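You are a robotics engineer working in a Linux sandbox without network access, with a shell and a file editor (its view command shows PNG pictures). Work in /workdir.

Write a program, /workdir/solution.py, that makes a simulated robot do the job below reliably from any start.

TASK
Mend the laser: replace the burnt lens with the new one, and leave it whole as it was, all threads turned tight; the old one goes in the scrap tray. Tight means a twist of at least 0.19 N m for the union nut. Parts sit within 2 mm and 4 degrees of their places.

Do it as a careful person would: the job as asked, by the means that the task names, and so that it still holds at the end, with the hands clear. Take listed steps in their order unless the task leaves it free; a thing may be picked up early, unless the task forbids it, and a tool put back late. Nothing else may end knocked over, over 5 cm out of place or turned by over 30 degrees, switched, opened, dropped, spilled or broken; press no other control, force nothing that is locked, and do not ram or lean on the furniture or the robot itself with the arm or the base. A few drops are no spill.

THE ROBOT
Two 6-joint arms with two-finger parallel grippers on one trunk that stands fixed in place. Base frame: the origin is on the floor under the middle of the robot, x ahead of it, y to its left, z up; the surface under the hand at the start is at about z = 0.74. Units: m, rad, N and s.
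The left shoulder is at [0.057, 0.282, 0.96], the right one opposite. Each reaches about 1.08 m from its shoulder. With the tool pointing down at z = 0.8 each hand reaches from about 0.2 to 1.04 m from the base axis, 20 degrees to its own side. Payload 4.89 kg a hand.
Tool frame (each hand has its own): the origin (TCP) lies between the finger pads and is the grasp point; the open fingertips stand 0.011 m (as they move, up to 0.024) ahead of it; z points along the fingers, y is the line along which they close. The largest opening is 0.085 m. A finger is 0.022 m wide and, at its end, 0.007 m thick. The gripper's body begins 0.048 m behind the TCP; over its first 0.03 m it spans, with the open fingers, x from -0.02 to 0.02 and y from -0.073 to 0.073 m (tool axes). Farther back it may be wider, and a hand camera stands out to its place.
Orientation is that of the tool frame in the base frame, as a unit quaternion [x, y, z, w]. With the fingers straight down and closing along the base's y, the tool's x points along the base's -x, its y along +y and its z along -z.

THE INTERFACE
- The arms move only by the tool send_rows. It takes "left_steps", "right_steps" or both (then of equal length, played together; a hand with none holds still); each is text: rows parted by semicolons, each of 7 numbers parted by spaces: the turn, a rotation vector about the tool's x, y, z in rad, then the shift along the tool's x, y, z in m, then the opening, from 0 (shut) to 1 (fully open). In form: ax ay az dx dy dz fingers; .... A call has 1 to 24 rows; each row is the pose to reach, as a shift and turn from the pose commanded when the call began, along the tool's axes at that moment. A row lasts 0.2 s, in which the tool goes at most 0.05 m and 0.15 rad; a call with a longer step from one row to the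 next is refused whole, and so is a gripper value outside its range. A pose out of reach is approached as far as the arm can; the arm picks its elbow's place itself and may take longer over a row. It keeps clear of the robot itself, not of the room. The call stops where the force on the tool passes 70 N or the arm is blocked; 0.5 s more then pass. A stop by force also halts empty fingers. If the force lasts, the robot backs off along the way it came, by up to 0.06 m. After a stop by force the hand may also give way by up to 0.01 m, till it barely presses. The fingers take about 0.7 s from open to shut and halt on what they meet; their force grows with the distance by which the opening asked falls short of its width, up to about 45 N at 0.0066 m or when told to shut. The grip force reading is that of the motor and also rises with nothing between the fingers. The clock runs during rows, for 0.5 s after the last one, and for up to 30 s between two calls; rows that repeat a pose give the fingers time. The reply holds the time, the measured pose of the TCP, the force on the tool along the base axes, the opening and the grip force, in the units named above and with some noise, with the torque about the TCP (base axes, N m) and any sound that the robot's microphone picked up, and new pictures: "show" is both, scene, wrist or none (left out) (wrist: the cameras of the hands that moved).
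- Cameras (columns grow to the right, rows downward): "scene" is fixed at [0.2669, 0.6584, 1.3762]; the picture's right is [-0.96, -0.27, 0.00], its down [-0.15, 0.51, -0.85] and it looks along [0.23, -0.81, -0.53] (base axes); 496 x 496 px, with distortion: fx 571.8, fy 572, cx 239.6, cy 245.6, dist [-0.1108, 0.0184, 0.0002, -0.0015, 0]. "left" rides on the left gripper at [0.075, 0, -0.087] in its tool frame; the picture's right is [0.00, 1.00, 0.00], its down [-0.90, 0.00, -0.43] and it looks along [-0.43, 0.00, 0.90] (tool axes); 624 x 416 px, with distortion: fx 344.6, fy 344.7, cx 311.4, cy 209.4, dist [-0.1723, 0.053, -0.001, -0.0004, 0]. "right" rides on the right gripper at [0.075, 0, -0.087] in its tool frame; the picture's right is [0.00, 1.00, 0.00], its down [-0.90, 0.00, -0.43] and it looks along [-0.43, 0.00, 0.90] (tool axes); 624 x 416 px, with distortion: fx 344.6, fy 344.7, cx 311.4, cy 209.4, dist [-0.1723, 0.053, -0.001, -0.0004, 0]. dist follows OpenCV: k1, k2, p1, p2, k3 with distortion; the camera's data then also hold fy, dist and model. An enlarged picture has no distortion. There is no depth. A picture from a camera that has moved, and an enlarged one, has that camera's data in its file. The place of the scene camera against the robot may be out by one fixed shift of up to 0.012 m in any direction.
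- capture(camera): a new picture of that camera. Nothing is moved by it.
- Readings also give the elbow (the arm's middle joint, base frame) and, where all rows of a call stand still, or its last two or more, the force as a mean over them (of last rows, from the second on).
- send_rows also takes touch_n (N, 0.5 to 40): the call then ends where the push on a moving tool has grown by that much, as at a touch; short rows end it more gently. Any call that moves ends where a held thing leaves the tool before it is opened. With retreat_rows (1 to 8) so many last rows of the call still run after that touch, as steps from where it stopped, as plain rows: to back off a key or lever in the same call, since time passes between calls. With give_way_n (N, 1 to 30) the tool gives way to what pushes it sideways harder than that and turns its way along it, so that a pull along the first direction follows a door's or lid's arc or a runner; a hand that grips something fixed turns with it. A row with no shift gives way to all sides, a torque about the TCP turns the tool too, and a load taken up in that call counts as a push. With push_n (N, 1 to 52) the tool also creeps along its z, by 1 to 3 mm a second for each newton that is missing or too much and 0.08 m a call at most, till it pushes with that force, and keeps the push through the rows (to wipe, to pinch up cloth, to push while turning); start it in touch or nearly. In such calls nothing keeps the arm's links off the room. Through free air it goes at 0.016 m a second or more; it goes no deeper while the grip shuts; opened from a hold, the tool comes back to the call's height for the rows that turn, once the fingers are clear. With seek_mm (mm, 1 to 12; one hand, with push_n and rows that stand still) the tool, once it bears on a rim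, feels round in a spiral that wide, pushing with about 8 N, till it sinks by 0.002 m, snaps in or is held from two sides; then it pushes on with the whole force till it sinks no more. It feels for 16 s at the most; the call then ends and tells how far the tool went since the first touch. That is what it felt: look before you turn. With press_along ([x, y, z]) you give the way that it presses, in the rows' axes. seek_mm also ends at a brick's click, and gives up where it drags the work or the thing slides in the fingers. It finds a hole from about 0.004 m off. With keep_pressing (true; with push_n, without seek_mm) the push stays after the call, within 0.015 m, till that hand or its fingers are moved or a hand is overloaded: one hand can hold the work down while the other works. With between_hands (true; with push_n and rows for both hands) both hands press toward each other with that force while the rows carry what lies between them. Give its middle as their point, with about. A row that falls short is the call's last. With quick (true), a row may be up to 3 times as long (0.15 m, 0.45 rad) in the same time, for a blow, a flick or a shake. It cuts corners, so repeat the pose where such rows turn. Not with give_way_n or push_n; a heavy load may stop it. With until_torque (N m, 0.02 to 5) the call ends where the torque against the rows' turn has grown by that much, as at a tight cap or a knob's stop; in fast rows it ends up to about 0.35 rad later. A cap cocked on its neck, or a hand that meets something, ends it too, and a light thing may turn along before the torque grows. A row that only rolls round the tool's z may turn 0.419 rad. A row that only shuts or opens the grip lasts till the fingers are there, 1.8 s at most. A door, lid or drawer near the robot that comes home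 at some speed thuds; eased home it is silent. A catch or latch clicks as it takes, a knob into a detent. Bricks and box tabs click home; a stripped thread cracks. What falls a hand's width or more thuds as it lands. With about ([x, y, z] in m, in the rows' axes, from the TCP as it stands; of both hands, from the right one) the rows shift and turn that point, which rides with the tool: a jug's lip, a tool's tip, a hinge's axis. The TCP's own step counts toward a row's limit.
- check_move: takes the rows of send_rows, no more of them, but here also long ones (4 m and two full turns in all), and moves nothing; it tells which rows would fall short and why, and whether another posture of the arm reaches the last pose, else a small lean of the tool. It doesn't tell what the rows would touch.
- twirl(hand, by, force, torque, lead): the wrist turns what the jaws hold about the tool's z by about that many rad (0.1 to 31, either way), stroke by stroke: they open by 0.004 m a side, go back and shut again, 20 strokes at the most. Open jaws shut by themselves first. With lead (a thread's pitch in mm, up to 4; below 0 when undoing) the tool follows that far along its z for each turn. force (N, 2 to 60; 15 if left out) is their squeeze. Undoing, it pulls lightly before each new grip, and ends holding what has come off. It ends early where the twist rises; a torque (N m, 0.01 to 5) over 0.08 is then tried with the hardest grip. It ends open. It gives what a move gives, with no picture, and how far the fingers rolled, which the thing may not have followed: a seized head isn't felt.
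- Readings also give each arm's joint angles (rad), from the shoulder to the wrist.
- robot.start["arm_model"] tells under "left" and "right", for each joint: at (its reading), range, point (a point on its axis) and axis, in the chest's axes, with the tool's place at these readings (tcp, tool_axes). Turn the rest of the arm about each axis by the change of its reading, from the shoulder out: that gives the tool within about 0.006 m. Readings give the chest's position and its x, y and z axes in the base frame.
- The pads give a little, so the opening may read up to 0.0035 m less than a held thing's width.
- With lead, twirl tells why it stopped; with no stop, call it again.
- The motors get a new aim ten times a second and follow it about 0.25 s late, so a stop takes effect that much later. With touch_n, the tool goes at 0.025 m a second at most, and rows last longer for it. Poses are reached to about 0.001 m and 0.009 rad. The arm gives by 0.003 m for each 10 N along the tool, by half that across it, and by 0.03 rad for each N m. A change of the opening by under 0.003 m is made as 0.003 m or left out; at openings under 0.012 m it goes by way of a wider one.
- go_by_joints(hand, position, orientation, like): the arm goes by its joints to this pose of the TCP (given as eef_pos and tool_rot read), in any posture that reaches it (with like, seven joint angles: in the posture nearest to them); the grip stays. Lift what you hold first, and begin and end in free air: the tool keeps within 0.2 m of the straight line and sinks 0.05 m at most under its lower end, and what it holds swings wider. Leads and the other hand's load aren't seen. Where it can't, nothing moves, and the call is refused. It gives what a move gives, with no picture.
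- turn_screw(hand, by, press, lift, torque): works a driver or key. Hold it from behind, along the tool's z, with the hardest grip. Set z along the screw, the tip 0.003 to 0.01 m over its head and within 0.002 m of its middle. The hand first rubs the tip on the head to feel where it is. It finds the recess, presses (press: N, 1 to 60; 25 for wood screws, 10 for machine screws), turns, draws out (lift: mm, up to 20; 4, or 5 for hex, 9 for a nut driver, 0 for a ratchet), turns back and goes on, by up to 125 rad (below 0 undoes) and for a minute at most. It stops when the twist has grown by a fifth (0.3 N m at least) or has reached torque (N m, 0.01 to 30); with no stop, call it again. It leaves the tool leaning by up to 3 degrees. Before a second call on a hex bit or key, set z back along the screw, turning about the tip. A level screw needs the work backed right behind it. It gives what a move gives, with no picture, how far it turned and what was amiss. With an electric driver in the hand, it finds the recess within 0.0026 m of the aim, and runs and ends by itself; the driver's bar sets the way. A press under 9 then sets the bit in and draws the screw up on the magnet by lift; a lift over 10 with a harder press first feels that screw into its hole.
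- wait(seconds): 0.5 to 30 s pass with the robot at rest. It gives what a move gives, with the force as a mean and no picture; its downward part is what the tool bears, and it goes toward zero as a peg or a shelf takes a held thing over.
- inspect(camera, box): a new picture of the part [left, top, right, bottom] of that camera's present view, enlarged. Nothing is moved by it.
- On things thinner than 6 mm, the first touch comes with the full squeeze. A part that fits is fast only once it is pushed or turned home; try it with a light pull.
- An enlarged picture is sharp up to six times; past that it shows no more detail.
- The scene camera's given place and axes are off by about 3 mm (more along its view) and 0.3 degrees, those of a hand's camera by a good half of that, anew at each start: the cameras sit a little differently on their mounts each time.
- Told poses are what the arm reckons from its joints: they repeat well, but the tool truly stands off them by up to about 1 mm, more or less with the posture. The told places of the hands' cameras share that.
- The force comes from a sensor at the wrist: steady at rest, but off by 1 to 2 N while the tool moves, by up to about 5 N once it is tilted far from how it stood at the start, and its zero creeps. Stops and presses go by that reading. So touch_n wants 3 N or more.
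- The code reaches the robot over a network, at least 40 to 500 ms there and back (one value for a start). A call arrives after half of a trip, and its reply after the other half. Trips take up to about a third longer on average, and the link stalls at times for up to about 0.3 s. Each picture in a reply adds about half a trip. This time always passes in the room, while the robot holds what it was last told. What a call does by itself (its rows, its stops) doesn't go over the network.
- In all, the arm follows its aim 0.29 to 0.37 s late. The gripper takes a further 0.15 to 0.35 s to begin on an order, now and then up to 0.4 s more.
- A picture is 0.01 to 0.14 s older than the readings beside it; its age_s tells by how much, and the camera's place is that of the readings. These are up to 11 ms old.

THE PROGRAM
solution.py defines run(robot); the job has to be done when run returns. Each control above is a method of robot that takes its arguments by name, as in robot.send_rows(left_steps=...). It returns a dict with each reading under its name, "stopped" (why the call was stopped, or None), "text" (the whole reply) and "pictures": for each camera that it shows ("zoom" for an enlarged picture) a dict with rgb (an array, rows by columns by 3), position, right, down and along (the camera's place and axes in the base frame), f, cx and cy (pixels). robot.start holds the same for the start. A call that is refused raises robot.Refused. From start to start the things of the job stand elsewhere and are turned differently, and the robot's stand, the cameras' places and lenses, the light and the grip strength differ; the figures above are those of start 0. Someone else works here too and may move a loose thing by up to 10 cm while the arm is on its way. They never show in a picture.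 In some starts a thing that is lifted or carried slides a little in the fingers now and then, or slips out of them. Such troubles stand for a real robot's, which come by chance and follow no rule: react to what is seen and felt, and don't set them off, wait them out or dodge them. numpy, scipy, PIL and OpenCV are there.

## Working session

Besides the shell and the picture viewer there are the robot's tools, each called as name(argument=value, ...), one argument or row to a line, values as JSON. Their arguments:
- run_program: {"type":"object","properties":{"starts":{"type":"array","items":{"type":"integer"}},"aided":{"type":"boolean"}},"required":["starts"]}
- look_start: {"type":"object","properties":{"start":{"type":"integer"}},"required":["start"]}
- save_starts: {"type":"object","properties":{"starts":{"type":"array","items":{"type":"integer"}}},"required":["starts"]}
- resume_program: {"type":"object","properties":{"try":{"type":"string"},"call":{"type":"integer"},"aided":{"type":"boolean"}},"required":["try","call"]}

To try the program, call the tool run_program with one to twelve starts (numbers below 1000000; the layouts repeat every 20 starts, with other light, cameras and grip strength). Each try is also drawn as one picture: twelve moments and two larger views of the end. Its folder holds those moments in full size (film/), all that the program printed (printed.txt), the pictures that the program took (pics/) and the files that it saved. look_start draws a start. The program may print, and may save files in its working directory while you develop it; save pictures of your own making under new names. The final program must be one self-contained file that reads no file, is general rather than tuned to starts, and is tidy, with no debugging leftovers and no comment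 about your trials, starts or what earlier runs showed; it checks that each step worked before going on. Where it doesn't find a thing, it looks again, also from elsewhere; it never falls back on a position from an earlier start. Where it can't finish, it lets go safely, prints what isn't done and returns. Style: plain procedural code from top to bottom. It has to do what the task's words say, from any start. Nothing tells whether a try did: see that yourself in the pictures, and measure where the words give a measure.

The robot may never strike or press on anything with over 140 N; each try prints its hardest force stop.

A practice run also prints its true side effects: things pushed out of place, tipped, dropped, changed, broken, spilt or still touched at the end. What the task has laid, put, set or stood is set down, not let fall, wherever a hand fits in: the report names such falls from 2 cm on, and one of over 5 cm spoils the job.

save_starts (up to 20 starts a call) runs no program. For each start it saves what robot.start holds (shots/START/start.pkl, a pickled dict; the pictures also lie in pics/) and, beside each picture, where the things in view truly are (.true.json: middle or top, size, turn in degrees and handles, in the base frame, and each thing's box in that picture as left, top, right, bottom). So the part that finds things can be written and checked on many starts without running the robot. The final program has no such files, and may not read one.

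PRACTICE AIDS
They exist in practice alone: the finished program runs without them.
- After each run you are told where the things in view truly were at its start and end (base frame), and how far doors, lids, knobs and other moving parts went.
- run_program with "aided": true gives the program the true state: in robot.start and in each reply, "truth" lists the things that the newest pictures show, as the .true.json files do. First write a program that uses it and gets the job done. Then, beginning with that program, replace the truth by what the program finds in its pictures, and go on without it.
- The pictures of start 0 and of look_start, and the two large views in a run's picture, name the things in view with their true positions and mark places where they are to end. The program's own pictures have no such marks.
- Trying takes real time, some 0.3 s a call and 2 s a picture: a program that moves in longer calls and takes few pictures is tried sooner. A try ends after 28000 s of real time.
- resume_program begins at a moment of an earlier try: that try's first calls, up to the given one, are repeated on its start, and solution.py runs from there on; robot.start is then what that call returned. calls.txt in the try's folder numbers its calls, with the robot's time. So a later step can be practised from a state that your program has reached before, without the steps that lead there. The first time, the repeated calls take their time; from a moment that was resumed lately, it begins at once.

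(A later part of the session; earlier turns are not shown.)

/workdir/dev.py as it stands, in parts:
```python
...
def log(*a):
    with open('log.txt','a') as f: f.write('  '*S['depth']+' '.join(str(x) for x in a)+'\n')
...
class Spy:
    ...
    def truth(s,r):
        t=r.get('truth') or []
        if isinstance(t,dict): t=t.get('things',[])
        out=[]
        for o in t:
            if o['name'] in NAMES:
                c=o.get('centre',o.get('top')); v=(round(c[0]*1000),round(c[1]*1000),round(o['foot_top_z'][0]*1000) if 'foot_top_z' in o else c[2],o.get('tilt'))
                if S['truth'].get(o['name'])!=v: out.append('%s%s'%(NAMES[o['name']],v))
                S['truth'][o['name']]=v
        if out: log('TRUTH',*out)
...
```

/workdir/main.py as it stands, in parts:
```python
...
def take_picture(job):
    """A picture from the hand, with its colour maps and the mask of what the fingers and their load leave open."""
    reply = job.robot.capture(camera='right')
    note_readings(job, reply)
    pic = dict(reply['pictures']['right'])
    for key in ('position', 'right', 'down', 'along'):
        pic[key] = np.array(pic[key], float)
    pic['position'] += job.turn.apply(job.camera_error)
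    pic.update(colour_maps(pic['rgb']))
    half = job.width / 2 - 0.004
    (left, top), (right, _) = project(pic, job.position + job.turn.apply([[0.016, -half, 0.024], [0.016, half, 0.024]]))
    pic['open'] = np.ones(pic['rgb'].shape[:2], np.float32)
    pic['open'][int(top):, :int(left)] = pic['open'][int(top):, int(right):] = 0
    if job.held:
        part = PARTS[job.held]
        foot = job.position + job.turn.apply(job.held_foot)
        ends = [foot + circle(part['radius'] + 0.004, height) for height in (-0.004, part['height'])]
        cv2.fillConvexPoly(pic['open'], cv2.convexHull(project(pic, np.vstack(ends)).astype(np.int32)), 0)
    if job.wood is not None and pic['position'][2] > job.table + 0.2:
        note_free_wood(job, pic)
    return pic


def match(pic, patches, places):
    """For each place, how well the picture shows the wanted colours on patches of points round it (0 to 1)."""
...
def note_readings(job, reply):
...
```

run_program(
  starts=[21],
  aided=true,
)

```text
start 21: the program ran to its end; ended at 5 s after 4 calls; force stops 0; side effects: none; picture: runs/012_start21/film.png
truly, at the start (base frame, m): new lens middle [0.489, 0.155, 0.748], turned 68.0 degrees; outer cone middle [0.53, 0.015, 0.876], turned -90.0 degrees; union nut middle [0.53, 0.015, 0.839], turned -90.0 degrees; scrap tray top [0.599, -0.12, 0.744], turned 104.0 degrees; black sample mount middle [0.55, -0.25, 0.75], turned -90.0 degrees; scrap tray middle [0.599, -0.12, 0.752], turned -76.0 degrees; green sample mount middle [0.44, -0.25, 0.75], turned -90.0 degrees; sample box left side middle [0.503, -0.339, 0.741], turned to 0.0 degrees (shut 90.0, open 0.0); sample box left back ear middle [0.599, -0.339, 0.741], turned to 0.0 degrees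 (shut 90.0, open 0.0); nozzle tip middle [0.455, 0.262, 0.756], turned 90.0 degrees; sample box left front ear middle [0.406, -0.339, 0.741], turned to 0.0 degrees (shut 90.0, open 0.0); nozzle tip middle [0.455, 0.312, 0.756], turned 90.0 degrees; nozzle tip middle [0.405, 0.262, 0.756], turned 90.0 degrees; nozzle tip middle [0.405, 0.312, 0.756], turned 90.0 degrees; sample box left lid wing middle [0.693, -0.348, 0.741], turned to 0.0 degrees (shut 90.0, open 0.0); head leaflet middle [0.815, 0.005, 0.873], turned -100.0 degrees
truly, at the end (base frame, m): new lens middle [0.489, 0.155, 0.748], turned 68.0 degrees; inner cone middle [0.53, 0.015, 0.867], turned -90.0 degrees; outer cone middle [0.53, 0.015, 0.876], turned -90.0 degrees; union nut middle [0.53, 0.015, 0.839], turned -90.0 degrees; scrap tray top [0.599, -0.12, 0.744], turned 104.0 degrees; scrap tray middle [0.599, -0.12, 0.752], turned -76.0 degrees; head leaflet middle [0.815, 0.005, 0.873], turned -100.0 degrees; nozzle tip middle [0.455, 0.312, 0.756], turned 90.0 degrees; nozzle tip middle [0.405, 0.312, 0.756], turned 90.0 degrees; nozzle tip middle [0.355, 0.312, 0.756], turned 90.0 degrees; black sample mount middle [0.55, -0.25, 0.75], turned -90.0 degrees
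truly, parts that move: sample box left side turns from 90 (shut) to 0 (open) degrees: 0 at the start, 0 to 0 on the way, 0 at the end; sample box left back ear turns from 90 (shut) to 0 (open) degrees: 0 at the start, 0 to 0 on the way, 0 at the end; sample box left front ear turns from 90 (shut) to 0 (open) degrees: 0 at the start, 0 to 0 on the way, 0 at the end; sample box left lid wing turns from 90 (shut) to 0 (open) degrees: 0 at the start, 0 to 0 on the way, 0 at the end; sample box back wall turns from 90 (shut) to 0 (open) degrees: -0 at the start, -0 to -0 on the way, -0 at the end
ces)
                  ~~~~~~~~~~~~^^^^^
  File "/workdir/dev.py", line 65, in take
    p=tp(job,*a,**k); S['job']=job; S['pics'].append(dict(n=S['n'],cam=job.camera_error.copy(),truth=dict(S['truth']),held=job.held,position=job.position.copy(),quat=job.turn.as_quat(),width=job.width)); return p
  File "/workdir/main.py", line 118, in take_picture
    note_readings(job, reply)
    ~~~~~~~~~~~~~^^^^^^^^^^^^
  File "/workdir/main.py", line 218, in note_readings
    job.position = np.array(reply['right_eef_pos'], float)
                            ~~~~~^^^^^^^^^^^^^^^^^
KeyError: 'right_eef_pos'
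```

```bash
cd /workdir && python3 - <<'EOF'
s=open('main.py').read()
s=s.replace("""    reply = job.robot.capture(camera='right')
    note_readings(job, reply)
    pic = dict(reply['pictures']['right'])
""","""    pic = dict(job.robot.capture(camera='right')['pictures']['right'])
""")
open('main.py','w').write(s)
EOF
```

```text
(no output)
```

run_program(
  starts=[21],
  aided=true,
)

```text
start 21: the program ran to its end; ended at 531 s after 328 calls; force stops 0; side effects: none; picture: runs/013_start21/film.png
truly, at the start (base frame, m): new lens middle [0.489, 0.155, 0.748], turned 68.0 degrees; outer cone middle [0.53, 0.015, 0.876], turned -90.0 degrees; union nut middle [0.53, 0.015, 0.839], turned -90.0 degrees; scrap tray top [0.599, -0.12, 0.744], turned 104.0 degrees; black sample mount middle [0.55, -0.25, 0.75], turned -90.0 degrees; scrap tray middle [0.599, -0.12, 0.752], turned -76.0 degrees; green sample mount middle [0.44, -0.25, 0.75], turned -90.0 degrees; sample box left side middle [0.503, -0.339, 0.741], turned to 0.0 degrees (shut 90.0, open 0.0); sample box left back ear middle [0.599, -0.339, 0.741], turned to 0.0 degrees (shut 90.0, open 0.0); nozzle tip middle [0.455, 0.262, 0.756], turned 90.0 degrees; sample box left front ear middle [0.406, -0.339, 0.741], turned to 0.0 degrees (shut 90.0, open 0.0); nozzle tip middle [0.455, 0.312, 0.756], turned 90.0 degrees; nozzle tip middle [0.405, 0.262, 0.756], turned 90.0 degrees; nozzle tip middle [0.405, 0.312, 0.756], turned 90.0 degrees; sample box left lid wing middle [0.693, -0.348, 0.741], turned to 0.0 degrees (shut 90.0, open 0.0); head leaflet middle [0.815, 0.005, 0.873], turned -100.0 degrees
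truly, at the end (base frame, m): new lens middle [0.529, 0.015, 0.823], turned 67.0 degrees; outer cone middle [0.529, 0.015, 0.876], turned -80.0 degrees; union nut middle [0.53, 0.015, 0.839], turned 86.0 degrees; burnt lens middle [0.599, -0.122, 0.752], turned -107.0 degrees; scrap tray top [0.599, -0.12, 0.744], turned 104.0 degrees; scrap tray middle [0.599, -0.12, 0.752], turned -76.0 degrees; nozzle tip middle [0.405, 0.262, 0.756], turned 90.0 degrees; nozzle tip middle [0.455, 0.262, 0.756], turned 90.0 degrees; nozzle tip middle [0.355, 0.262, 0.756], turned 90.0 degrees; green sample mount middle [0.44, -0.25, 0.75], turned -90.0 degrees; black sample mount middle [0.55, -0.25, 0.75], turned -90.0 degrees; nozzle tip middle [0.405, 0.312, 0.756], turned 90.0 degrees; nozzle tip middle [0.455, 0.312, 0.756], turned 90.0 degrees; nozzle tip middle [0.355, 0.312, 0.756], turned 90.0 degrees; head leaflet middle [0.815, 0.005, 0.873], turned -100.0 degrees
truly, parts that move: sample box left side turns from 90 (shut) to 0 (open) degrees: 0 at the start, 0 to 0 on the way, 0 at the end; sample box left back ear turns from 90 (shut) to 0 (open) degrees: 0 at the start, 0 to 0 on the way, 0 at the end; sample box left front ear turns from 90 (shut) to 0 (open) degrees: 0 at the start, 0 to 0 on the way, 0 at the end; sample box left lid wing turns from 90 (shut) to 0 (open) degrees: 0 at the start, 0 to 0 on the way, 0 at the end; sample box back wall turns from 90 (shut) to 0 (open) degrees: -0 at the start, -0 to -0 on the way, -0 at the end; sample box lid turns from 90 (shut) to 0 (open) degrees: 0 at the start, 0 to 0 on the way, 0 at the end; sample box lid flap turns from 90 (shut) to 0 (open) degrees: 0 at the start, 0 to 0 on the way, 0 at the end
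Done: the new lens is in, the nut is tight (0.77 N m) and the burnt lens is in the scrap tray.
```

```bash
cd /workdir && cut -c1-190 runs/013_start21/log.txt | sed 's/send //; s/  */ /g' | sed -n '1,125p'
```

```text
TRUTH new(489, 155, 740, 0) cone(530, 15, 859, 0) nut(530, 15, 804, 0) tray(599, -120, 0.744, None) tray(599, -120, 740, 0)
#1 t1.9 p [ 532.5 -174.3 1080.2] F [-0.2, 0.2, 0.5] Tz -0.02 w 0.0853 
TRUTH tray(599, -120, 0.744, None) tray(599, -120, 740, 0)
>> find_head 
 #2 t2.8 n1 p [ 532.8 -174. 1099.8] F [-0.1, 0.0, -0.4] Tz 0.02 w 0.0853 
 TRUTH tray(599, -120, 0.744, None) tray(599, -120, 740, 0)
 #3 t4.6 n5 p [ 499.1 0.3 1120.1] F [-0.4, 0.1, -0.4] Tz 0.01 w 0.0853 
 TRUTH tray(599, -120, 0.744, None) tray(599, -120, 740, 0)
 #4 capture taken
 TRUTH inner(530, 15, 849, 0) tray(599, -120, 0.744, None) tray(599, -120, 740, 0)
 #5 t6.0 n2 p [ 528.3 11.6 1060.4] F [-0.8, 0.2, 0.3] Tz 0.01 w 0.0853 
 TRUTH tray(599, -120, 0.744, None) tray(599, -120, 740, 0)
 #6 capture taken
 TRUTH tray(599, -120, 0.744, None) tray(599, -120, 740, 0)
 << fit_rims ([529.2 13.3 804. ], [ 0. 0. 1000.], 0.222) cpu0.2
<< find_head [529.2 13.3 740. ] cpu0.4
>> measure_head 
 #7 t7.8 n3 p [529.6 13.7 959.9] F [-0.5, -0.4, 0.3] Tz 0.0 w 0.0853 
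 TRUTH tray(599, -120, 0.744, None) tray(599, -120, 740, 0)
 #8 t8.7 n1 p [528.8 13.2 959.8] F [-0.4, 0.0, 0.1] Tz 0.01 w 0.0853 
 TRUTH tray(599, -120, 0.744, None) tray(599, -120, 740, 0)
 #9 capture taken
 TRUTH tray(599, -120, 0.744, None) tray(599, -120, 740, 0)
 << fit_rims ([528.8 13.6 804. ], [ 0. 0. 1000.], 0.225) cpu0.1
 #10 t12.3 n12 p [529.1 13.3 960.1] F [-0.3, -0.4, 0.3] Tz 0.0 w 0.0853 
 TRUTH tray(599, -120, 0.744, None) tray(599, -120, 740, 0)
 #11 t13.2 n1 p [529.1 13.3 960.1] F [-0.3, -0.6, 0.2] Tz -0.01 w 0.0853 
 TRUTH tray(599, -120, 0.744, None) tray(599, -120, 740, 0)
 #12 capture taken
 TRUTH tray(599, -120, 0.744, None) tray(599, -120, 740, 0)
 << fit_rims ([529.9 13.7 804. ], [ 0. 0. 1000.], 0.260) cpu0.2
 #13 t16.8 n12 p [529.7 13.5 959.6] F [0.1, 0.0, -0.8] Tz -0.02 w 0.0853 
 TRUTH tray(599, -120, 0.744, None) tray(599, -120, 740, 0)
 #14 t17.7 n1 p [529.7 13.3 960. ] F [0.1, 0.1, -0.3] Tz -0.01 w 0.0853 
 TRUTH tray(599, -120, 0.744, None) tray(599, -120, 740, 0)
 #15 capture taken
 TRUTH tray(599, -120, 0.744, None) tray(599, -120, 740, 0)
 << fit_rims ([530. 15.2 804. ], [ 0. 0. 1000.], 0.255) cpu0.1
 #16 t23.6 n24 p [528.9 12.7 960.4] F [0.1, -0.3, 0.3] Tz -0.01 w 0.0853 
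 TRUTH tray(599, -120, 0.744, None) tray(599, -120, 740, 0)
 #17 t26.5 n11 p [529.6 13.6 959.8] F [-0.8, 0.3, -0.2] Tz -0.02 w 0.0853 
 TRUTH tray(599, -120, 0.744, None) tray(599, -120, 740, 0)
 #18 t27.5 n1 p [529. 12.9 960. ] F [-0.6, 0.4, -0.1] Tz -0.01 w 0.0853 
 TRUTH tray(599, -120, 0.744, None) tray(599, -120, 740, 0)
 #19 capture taken
 TRUTH tray(599, -120, 0.744, None) tray(599, -120, 740, 0)
 << fit_rims ([528.6 14.9 804. ], [ 0. 0. 1000.], 0.215) cpu0.2
 #20 t29.6 n2 p [528.9 12.9 960. ] F [-0.5, 0.4, -0.2] Tz 0.0 w 0.0408 
 TRUTH tray(599, -120, 0.744, None) tray(599, -120, 740, 0)
 #21 t30.9 n3 p [528.9 15. 909.1] F [-0.8, -0.6, 0.6] Tz 0.0 w 0.0408 
 TRUTH tray(599, -120, 0.744, None) tray(599, -120, 740, 0)
 #22 t31.8 n1 p [529.5 14.1 909.1] F [-0.9, 0.1, 0.2] Tz 0.01 w 0.0408 
 TRUTH tray(599, -120, 0.744, None) tray(599, -120, 740, 0)
 #23 t35.7 {'touch_n': 4} n24 p [529.8 14.3 896.7] F [0.1, 0.4, 0.5] Tz 0.0 w 0.0408 stopped in row 16 (right hand): the force on the tool changed by as much as was asked; the command
 TRUTH tray(599, -120, 0.744, None) tray(599, -120, 740, 0)
 #24 t36.6 n1 p [529.5 14.2 902.3] F [0.2, 0.2, -0.2] Tz 0.01 w 0.0408 
 TRUTH tray(599, -120, 0.744, None) tray(599, -120, 740, 0)
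 #25 t38.5 n2 p [529.5 14.2 902.3] F [0.3, 0.2, -0.6] Tz 0.0 w 0.0853 
 TRUTH tray(599, -120, 0.744, None) tray(599, -120, 740, 0)
 #26 t39.5 n1 p [529.5 14.4 882.3] F [-0.4, -0.1, 0.7] Tz 0.0 w 0.0853 
 TRUTH tray(599, -120, 0.744, None) tray(599, -120, 740, 0)
 #27 t40.4 n1 p [529.6 14.4 882.2] F [-0.7, 0.3, 0.5] Tz 0.01 w 0.0853 
 TRUTH tray(599, -120, 0.744, None) tray(599, -120, 740, 0)
 #28 t41.5 n1 p [528.9 14.7 881.1] F [0.3, -0.1, 0.3] Tz 0.0 w 0.0853 
 TRUTH tray(599, -120, 0.744, None) tray(599, -120, 740, 0)
 #29 t42.4 n1 p [529.4 14.3 881.2] F [0.6, 0.5, 0.3] Tz -0.02 w 0.0853 
 TRUTH tray(599, -120, 0.744, None) tray(599, -120, 740, 0)
 #30 capture taken
 TRUTH tray(599, -120, 0.744, None) tray(599, -120, 740, 0)
 << fit_rims ([529.2 13.8 800.9], [ 0. 0. 1000.], 0.275) cpu0.2
<< measure_head ({}, {}, {}, {}) head [529.3 14.4 739.7] table 0.7397 cam [ 0.6 0.1 -2.8] cpu1.1
<< spot_tray ([ 593.3 -117.6 739.7], 1.820) cpu0.2
<< fit_rims ([488.9 151.1 739.7], [ 0. 0. 1000.], 0.169) cpu0.1
<< spot_part [488.9 151.1 739.7] cpu0.2
>> take_off nut 0.153
 >> take_from_head nut [529.3 14.4 803.7]
 #31 t44.3 n2 p [529.6 14.4 932.9] F [0.7, 0.1, -0.5] Tz -0.02 w 0.0853 
 TRUTH tray(599, -120, 0.744, None) tray(599, -120, 740, 0)
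 #32 t45.2 n1 p [529.3 14.3 932.4] F [-0.4, 0.0, 0.2] Tz -0.02 w 0.0853 
 TRUTH tray(599, -120, 0.744, None) tray(599, -120, 740, 0)
 #33 t46.2 n1 p [529.1 14.6 910.1] F [-0.1, 0.7, 0.5] Tz -0.01 w 0.0853 
 TRUTH tray(599, -120, 0.744, None) tray(599, -120, 740, 0)
 #34 t47.7 n2 p [529.1 14.5 910.2] F [0.1, 0.9, 0.1] Tz 0.01 w 0.0765 
 TRUTH tray(599, -120, 0.744, None) tray(599, -120, 740, 0)
 #35 t48.7 n1 p [529.3 14.6 903.1] F [-0.3, 0.1, 0.0] Tz -0.02 w 0.0765 
 TRUTH tray(599, -120, 0.744, None) tray(599, -120, 740, 0)
 #36 t49.6 n1 p [529.3 14.7 903. ] F [-0.1, -0.1, -0.2] Tz -0.01 w 0.0765 
 TRUTH tray(599, -120, 0.744, None) tray(599, -120, 740, 0)
 #37 t50.5 n1 p [530.2 14. 901.9] F [0.1, 0.3, -0.1] Tz 0.0 w 0.0765 
 TRUTH tray(599, -120, 0.744, None) tray(599, -120, 740, 0)
 #38 t51.4 n1 p [528.6 14. 902.9] F [-0.5, -0.1, -0.2] Tz 0.0 w 0.0765 
 TRUTH tray(599, -120, 0.744, None) tray(599, -120, 740, 0)
 #39 t54.0 {'touch_n': 5} n9 p [529.3 15.1 861.2] F [0.3, -0.6, 0.0] Tz -0.01 w 0.0765 
 TRUTH tray(599, -120, 0.744, None) tray(599, -120, 740, 0)
 #40 t54.9 n1 p [529.6 13.9 862.3] F [0.9, -0.2, 0.2] Tz 0.02 w 0.0765 
 TRUTH tray(599, -120, 0.744, None) tray(599, -120, 740, 0)
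 #41 t55.8 n1 p [528.9 14.6 861.8] F [-0.4, -0.5, -0.6] Tz 0.0 w 0.0765 
 TRUTH tray(599, -120, 0.744, None) tray(599, -120, 740, 0)
 #42 t56.7 n1 p [529.5 14.3 861.3] F [0.0, 0.0, 0.2] Tz 0.0 w 0.0765 
 TRUTH tray(599, -120, 0.744, None) tray(599, -120, 740, 0)
 #43 t57.7 n1 p [528.8 15. 862. ] F [0.1, 0.1, -0.2] Tz 0.0 w 0.0765 
 TRUTH tray(599, -120, 0.744, None) tray(599, -120, 740, 0)
 >> unscrew 
 #44 t60.0 n2 p [529.6 15. 862.7] F [3.9, 3.1, 0.5] Tz -0.09 w 0.0575 
 TRUTH tray(599, -120, 0.744, None) tray(599, -120, 740, 0)
 #45 t62.3 n8 p [529.6 14.9 863.2] F [-1.1, 1.8, 3.5] Tz 0.03 w 0.0575 
 TRUTH nut(530, 15, 805, 0) tray(599, -120, 0.744, None) tray(599, -120, 740, 0)
 #46 t64.3 n2 p [529.6 14.9 863.1] F [-0.4, 0.0, -0.3] Tz -0.03 w 0.0721 
 TRUTH tray(599, -120, 0.744, None) tray(599, -120, 740, 0)
 #47 t66.6 n8 p [529.3 14.6 863.2] F [-0.2, 0.1, -0.1] Tz -0.02 w 0.0721 
 TRUTH tray(599, -120, 0.744, None) tray(599, -120, 740, 0)
 #48 t68.9 n2 p [529.8 14.4 863.1] F [-4.5, -2.4, 5.9] Tz 0.04 w 0.0575 
 TRUTH tray(599, -120, 0.744, None) tray(599, -120, 740, 0)
 #49 t71.3 n8 p [529.6 15.4 863.4] F [-1.9, 0.6, 2.8] Tz -0.01 w 0.0575 
 TRUTH tray(599, -120, 0.744, None) tray(599, -120, 740, 0)
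 #50 t73.2 n2 p [529.6 15.4 863.4] F [0.1, 0.1, -0.2] Tz 0.0 w 0.0721 
 TRUTH tray(599, -120, 0.744, None) tray(599, -120, 740, 0)
 #51 t75.5 n8 p [529.3 15.1 863.5] F [-0.1, 0.3, -0.1] Tz 0.0 w 0.0721 
 TRUTH tray(599, -120, 0.744, None) tray(599, -120, 740, 0)
 #52 t77.7 n2 p [529.6 15. 863.5] F [3.9, 3.1, -0.1] Tz 0.05 w 0.0575 
 TRUTH tray(599, -120, 0.744, None) tray(599, -120, 740, 0)
 #53 t80.0 n8 p [529.5 14.9 863.9] F [7.9, 5.3, -0.5] Tz -0.04 w 0.0575 
 TRUTH nut(530, 15, 806, 0) tray(599, -120, 0.744, None) tray(599, -120, 740, 0)
 #54 t82.4 n2 p [529.5 14.9 863.8] F [-0.1, 0.2, 0.2] Tz -0.01 w 0.0721 
 TRUTH tray(599, -120, 0.744, None) tray(599, -120, 740, 0)
```

```bash
cd /workdir && sed -i "s/if o\['name'\] in NAMES:/if o['name'] in NAMES and 'centre' in o:/" dev.py && cat > lg.sh <<'EOF'
#!/bin/bash
# lg.sh run from to  (call numbers)
awk -v a=$2 -v b=$3 '{ if (match($0,/#[0-9]+ /)) n=substr($0,RSTART+1,RLENGTH-2)+0; if (n>=a && n<=b) print }' runs/$1/log.txt | sed 's/tray([^)]*None) tray([^)]*)//; s/send //; s/  */ /g; s/(right hand): //; s/, \[ 0. 0. 1000.\]//; s/ cpu[0-9.]*//; s/the force on the tool changed by as much as was asked.*/TOUCH/' | grep -v -e 'TRUTH *$' -e 'capture taken' | cut -c1-${4:-170}
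EOF
chmod +x lg.sh; grep -m1 "^ *#23 " runs/013_start21/log.txt; ./lg.sh 013_start21 68 135
```

```text
  #23 t35.7 send {'touch_n': 4} n24 p [529.8  14.3 896.7] F [0.1, 0.4, 0.5] Tz 0.0 w 0.0408 stopped in row 16 (right hand): the force on the tool changed by as much as was asked; the commanded pose now lies on the row's line, as far along as the tool got
 #68 t110.8 n3 p [529.7 14.8 866.3] F [5.7, 5.3, -5.0] Tz 0.06 w 0.0575 
 #69 t111.8 n1 p [529.7 14.8 866.3] F [-1.3, 1.8, 2.4] Tz 0.04 w 0.0575 
 #70 t113.7 n2 p [529.7 14.7 866.2] F [-0.1, 0.0, 0.0] Tz 0.01 w 0.0721 
 #71 t116.1 n8 p [529.3 14.3 866.2] F [-0.3, 0.5, 0.2] Tz 0.02 w 0.0721 
 #72 t118.4 n2 p [529.8 14.4 866.3] F [0.4, -2.2, 2.3] Tz 0.03 w 0.0575 
 #73 t120.7 n8 p [529.3 15.1 866.8] F [0.7, 1.0, -0.2] Tz -0.02 w 0.0575 
 TRUTH nut(530, 14, 809, 1) 
 #74 t122.0 n3 p [529.2 15.2 870.9] F [0.0, 0.6, -2.0] Tz 0.02 w 0.0575 
 TRUTH nut(530, 15, 813, 1) 
 #75 t125.2 n12 p [529. 14.5 963.4] F [-0.1, -0.1, -1.7] Tz 0.0 w 0.0575 
 TRUTH nut(529, 14, 905, 1) 
 << parking_place [644.2 23.3 739.7]
 >> set_down [644.2 23.3 739.7] 0.900
 #76 t126.3 n1 p [529.1 14.5 966. ] F [-0.2, 0.3, -1.5] Tz -0.02 w 0.0575 
 TRUTH nut(529, 14, 908, 1) 
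 #77 t128.2 n6 p [645.2 23.2 966.1] F [-0.8, -0.2, -1.8] Tz -0.01 w 0.0575 
 TRUTH nut(645, 23, 908, 0) 
 #78 t130.2 n6 p [643.9 23.6 817.3] F [-0.5, 0.1, -1.2] Tz -0.01 w 0.0575 
 TRUTH nut(644, 23, 759, 0) 
 TRUTH seal(530, 15, 827, 0) powder(530, 15, 837, 0) burnt(530, 15, 815, 0) 
 << fit_rims ([643.6 22.6 758.1], [ 4.1 2. 1000. ], 0.322)
 << look_at_load True foot [ 1.3 -0. 59.2] tilt 0.5
 #80 t131.5 n1 p [644.6 23.9 804.7] F [-0.8, 0.6, -1.4] Tz -0.01 w 0.0575 
 TRUTH nut(645, 23, 747, 0) 
 #81 t134.3 {'touch_n': 4} n18 p [645.3 23.6 797.8] F [0.0, 0.9, 0.6] Tz 0.0 w 0.0575 stopped in row 11 TOUCH
 TRUTH nut(645, 23, 740, 0) 
 >> let_go 
 #82 t135.9 n2 p [645.3 23.6 797.8] F [0.0, 0.4, 0.3] Tz 0.01 w 0.0721 
 #83 t137.6 n5 p [645.1 23.4 868.5] F [0.0, -0.4, 0.4] Tz 0.0 w 0.0721 
>> take_off stack 0.091
 >> take_from_head stack [529.3 14.4 826.7]
 #84 t138.8 n2 p [644.9 23.2 932.7] F [-0.1, 0.1, -0.4] Tz 0.0 w 0.0721 
 #85 t140.9 n7 p [529.8 15.1 933. ] F [0.4, 0.0, -0.4] Tz 0.02 w 0.0721 
 #86 t141.8 n1 p [528.9 14.1 927.9] F [-0.1, -0.1, 0.6] Tz 0.02 w 0.0721 
 #87 t143.3 n2 p [528.8 14.1 927.9] F [0.2, 0.2, 0.3] Tz 0.0 w 0.0619 
 #88 t144.3 n1 p [529.6 14.9 921. ] F [0.2, 0.2, 1.3] Tz -0.01 w 0.0619 
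 #89 t145.2 n1 p [528.8 13.8 920.9] F [0.0, -0.1, 0.7] Tz -0.01 w 0.0619 
 #90 t146.1 n1 p [529.3 14.5 920.7] F [0.7, -0.3, -0.2] Tz 0.01 w 0.0619 
 #91 t149.7 {'touch_n': 5} n14 p [529.1 14. 850.7] F [-0.2, 0.2, 0.5] Tz -0.01 w 0.0619 
 #92 t150.7 n1 p [529.7 14.7 851.3] F [0.3, -0.4, 0.7] Tz -0.01 w 0.0619 
 #93 t151.7 n1 p [529.8 14.7 851.4] F [0.2, -0.5, 0.6] Tz 0.0 w 0.0619 
 #94 t152.6 n1 p [529.3 13.8 851.6] F [0.6, -0.2, -0.2] Tz 0.01 w 0.0619 
 #95 t153.5 n1 p [528.4 14.5 850.7] F [0.4, -0.3, 0.3] Tz 0.01 w 0.0619 
 #96 t155.9 n2 p [528.4 14.6 850.8] F [0.3, 0.0, 0.7] Tz 0.02 w 0.0439 
 #97 t157.2 n3 p [528.6 15. 866.8] F [-0.2, 0.3, -3.8] Tz -0.02 w 0.0439 
 TRUTH seal(530, 15, 843, 0) powder(530, 15, 853, 0) cone(530, 15, 875, 0) 
 << parking_place [419.2 -21.7 739.7]
 >> set_down [419.2 -21.7 739.7] -0.000
 #98 t158.2 n1 p [528.6 15. 869.6] F [0.1, 0.0, -3.3] Tz -0.01 w 0.0439 
 TRUTH seal(530, 15, 846, 0) powder(530, 15, 856, 0) cone(530, 15, 878, 0) 
 #99 t159.9 n5 p [418.7 -22.2 869.3] F [0.1, 0.0, -3.4] Tz 0.0 w 0.0439 
 TRUTH seal(420, -22, 846, 0) powder(420, -22, 856, 0) cone(420, -22, 878, 0) 
 #100 t161.5 n4 p [418.3 -21.8 784. ] F [0.0, 0.1, -3.3] Tz -0.01 w 0.0439 
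 TRUTH seal(420, -22, 760, 0) powder(420, -22, 770, 0) cone(420, -22, 792, 0) 
 TRUTH inner(420, -22, 782, 0) 
 << fit_rims ([420.1 -22.7 759.2], [ 4.2 -0. 1000. ], 0.269)
 << look_at_load True foot [-2. -0. 24.8] tilt 0.0
 #102 t162.8 n1 p [416.9 -22.3 770.3] F [0.0, 0.5, -3.2] Tz 0.01 w 0.0439 
 TRUTH seal(419, -22, 747, 0) powder(419, -22, 757, 0) inner(419, -22, 769, 0) cone(419, -22, 779, 0) 
 #103 t165.2 {'touch_n': 4} n18 p [417.6 -21.8 763.9] F [0.5, -0.1, -2.7] Tz 0.02 w 0.0439 stopped in row 9 TOUCH
 TRUTH seal(420, -22, 740, 1) powder(419, -22, 750, 1) inner(419, -22, 762, 1) cone(419, -22, 772, 1) 
 >> let_go 
 #104 t166.7 n2 p [417.5 -21.7 763.9] F [0.7, 0.5, 0.2] Tz 0.01 w 0.0585 
 TRUTH seal(419, -22, 740, 0) powder(419, -22, 750, 0) inner(419, -22, 762, 0) cone(419, -22, 772, 0) 
 #105 t168.4 n5 p [417.7 -21.6 829.8] F [0.2, 0.2, 0.1] Tz -0.01 w 0.0585 
>> take_off burnt lens 0.079
 >> take_from_head burnt lens [529.3 14.4 814.7]
 #106 t169.6 n2 p [417.7 -21.8 871. ] F [0.4, 0.0, -0.1] Tz 0.0 w 0.0585 
 #107 t170.9 n3 p [530. 14.9 869.3] F [-0.3, -0.2, -0.1] Tz -0.01 w 0.0585 
 #108 t171.8 n1 p [528.9 13.5 866.3] F [-0.6, 0.0, 0.1] Tz 0.02 w 0.0585 
 #109 t172.9 n2 p [528.6 13.8 866.3] F [-0.2, 0.2, 0.7] Tz 0.02 w 0.0626 
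 #110 t173.9 n1 p [529.2 14.6 858.7] F [0.2, 0.3, 0.2] Tz 0.0 w 0.0626 
 #111 t175.4 {'touch_n': 5} n4 p [529.3 14.7 839.2] F [0.3, 0.4, 0.4] Tz 0.0 w 0.0626 
 #112 t176.3 n1 p [529.8 14.2 839.4] F [0.2, 0.1, 0.7] Tz 0.01 w 0.0626 
 #113 t177.4 n1 p [529.1 14.8 839.4] F [0.2, 0.5, 0.2] Tz 0.0 w 0.0626 
 #114 t178.3 n1 p [529.1 13.1 839.4] F [0.0, 0.2, 0.5] Tz 0.02 w 0.0626 
 #115 t179.3 n1 p [529.6 15.4 838.5] F [-0.1, 0.4, 0.1] Tz -0.01 w 0.0626 
 #116 t181.4 n2 p [529.5 15.3 838.7] F [-0.1, 0.0, 0.3] Tz 0.01 w 0.0439 
 #117 t182.5 n2 p [529.4 15.2 854.5] F [0.7, -0.3, 0.0] Tz -0.01 w 0.0439 
 >> locate_tray 
 #118 t183.5 n1 p [529.5 15.5 857.3] F [0.6, 0.0, -0.7] Tz -0.02 w 0.0439 
 #119 t185.7 n7 p [ 602.9 -118.3 909.8] F [-0.4, 0.7, -0.4] Tz 0.0 w 0.0439 
 #120 t186.6 n1 p [ 603. -118.2 909.9] F [-0.5, 0.2, -0.6] Tz 0.01 w 0.0439 
 TRUTH burnt(603, -118, 886, 0) 
 << spot_tray ([ 598.3 -121.6 739.7], 1.810)
 >> set_down [ 598.3 -121.6 743.7] -0.300
 #122 t188.3 n3 p [ 598.6 -121.1 858.2] F [0.2, 0.1, -0.6] Tz -0.01 w 0.0439 
 TRUTH burnt(599, -121, 834, 0) 
 #123 t189.7 n3 p [ 598.7 -121.2 787.4] F [0.6, 0.5, 0.2] Tz 0.01 w 0.0439 
 TRUTH burnt(599, -121, 764, 1) 
 << fit_rims ([ 598.2 -122.4 763.8], [ 7.9 9.4 999.9], 0.236)
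 << look_at_load True foot [ 0.2 -0. 23.6] tilt 0.5
 #125 t191.0 n1 p [ 598.4 -121.7 773.5] F [-0.2, -0.1, 0.2] Tz 0.01 w 0.0439 
 TRUTH burnt(599, -122, 750, 0) 
 #126 t193.3 {'touch_n': 4} n19 p [ 598. -121.8 767.6] F [-0.3, 0.1, -0.1] Tz 0.01 w 0.0439 stopped in row 9 TOUCH
 TRUTH burnt(599, -122, 744, 0) 
 >> let_go 
 #127 t194.8 n2 p [ 597.9 -121.8 767.6] F [-0.3, 0.1, 0.1] Tz 0.01 w 0.0581 
 #128 t196.0 n2 p [ 598.1 -121.9 783.4] F [-0.1, -0.4, -0.3] Tz -0.01 w 0.0581 
>> put_on new lens
 >> take_from_table new lens
 #129 t197.5 n2 p [ 598.1 -121.8 783.4] F [-0.3, -0.4, 0.0] Tz 0.0 w 0.0847 
 >> locate_part new lens
 #130 t198.7 n2 p [ 598. -121.8 858.7] F [-0.4, 0.0, 0.2] Tz 0.0 w 0.0847 
 #131 t201.0 n8 p [488.7 151.6 939.6] F [0.0, 0.0, -0.5] Tz 0.01 w 0.0847 
 #132 t201.9 n1 p [488.7 151.3 939.6] F [0.1, -0.6, 0.2] Tz 0.01 w 0.0847 
 << fit_rims ([487.4 153.7 739.7], 0.200)
 << spot_part [487.4 153.7 739.7]
 << locate_part [487.4 153.7 739.7]
 #134 t203.9 n2 p [488.7 151.2 939.7] F [-0.3, -0.7, 0.1] Tz 0.01 w 0.0619 
 #135 t206.4 n9 p [487.5 153.9 858.5] F [-0.3, 0.0, -0.1] Tz 0.0 w 0.0619 
```

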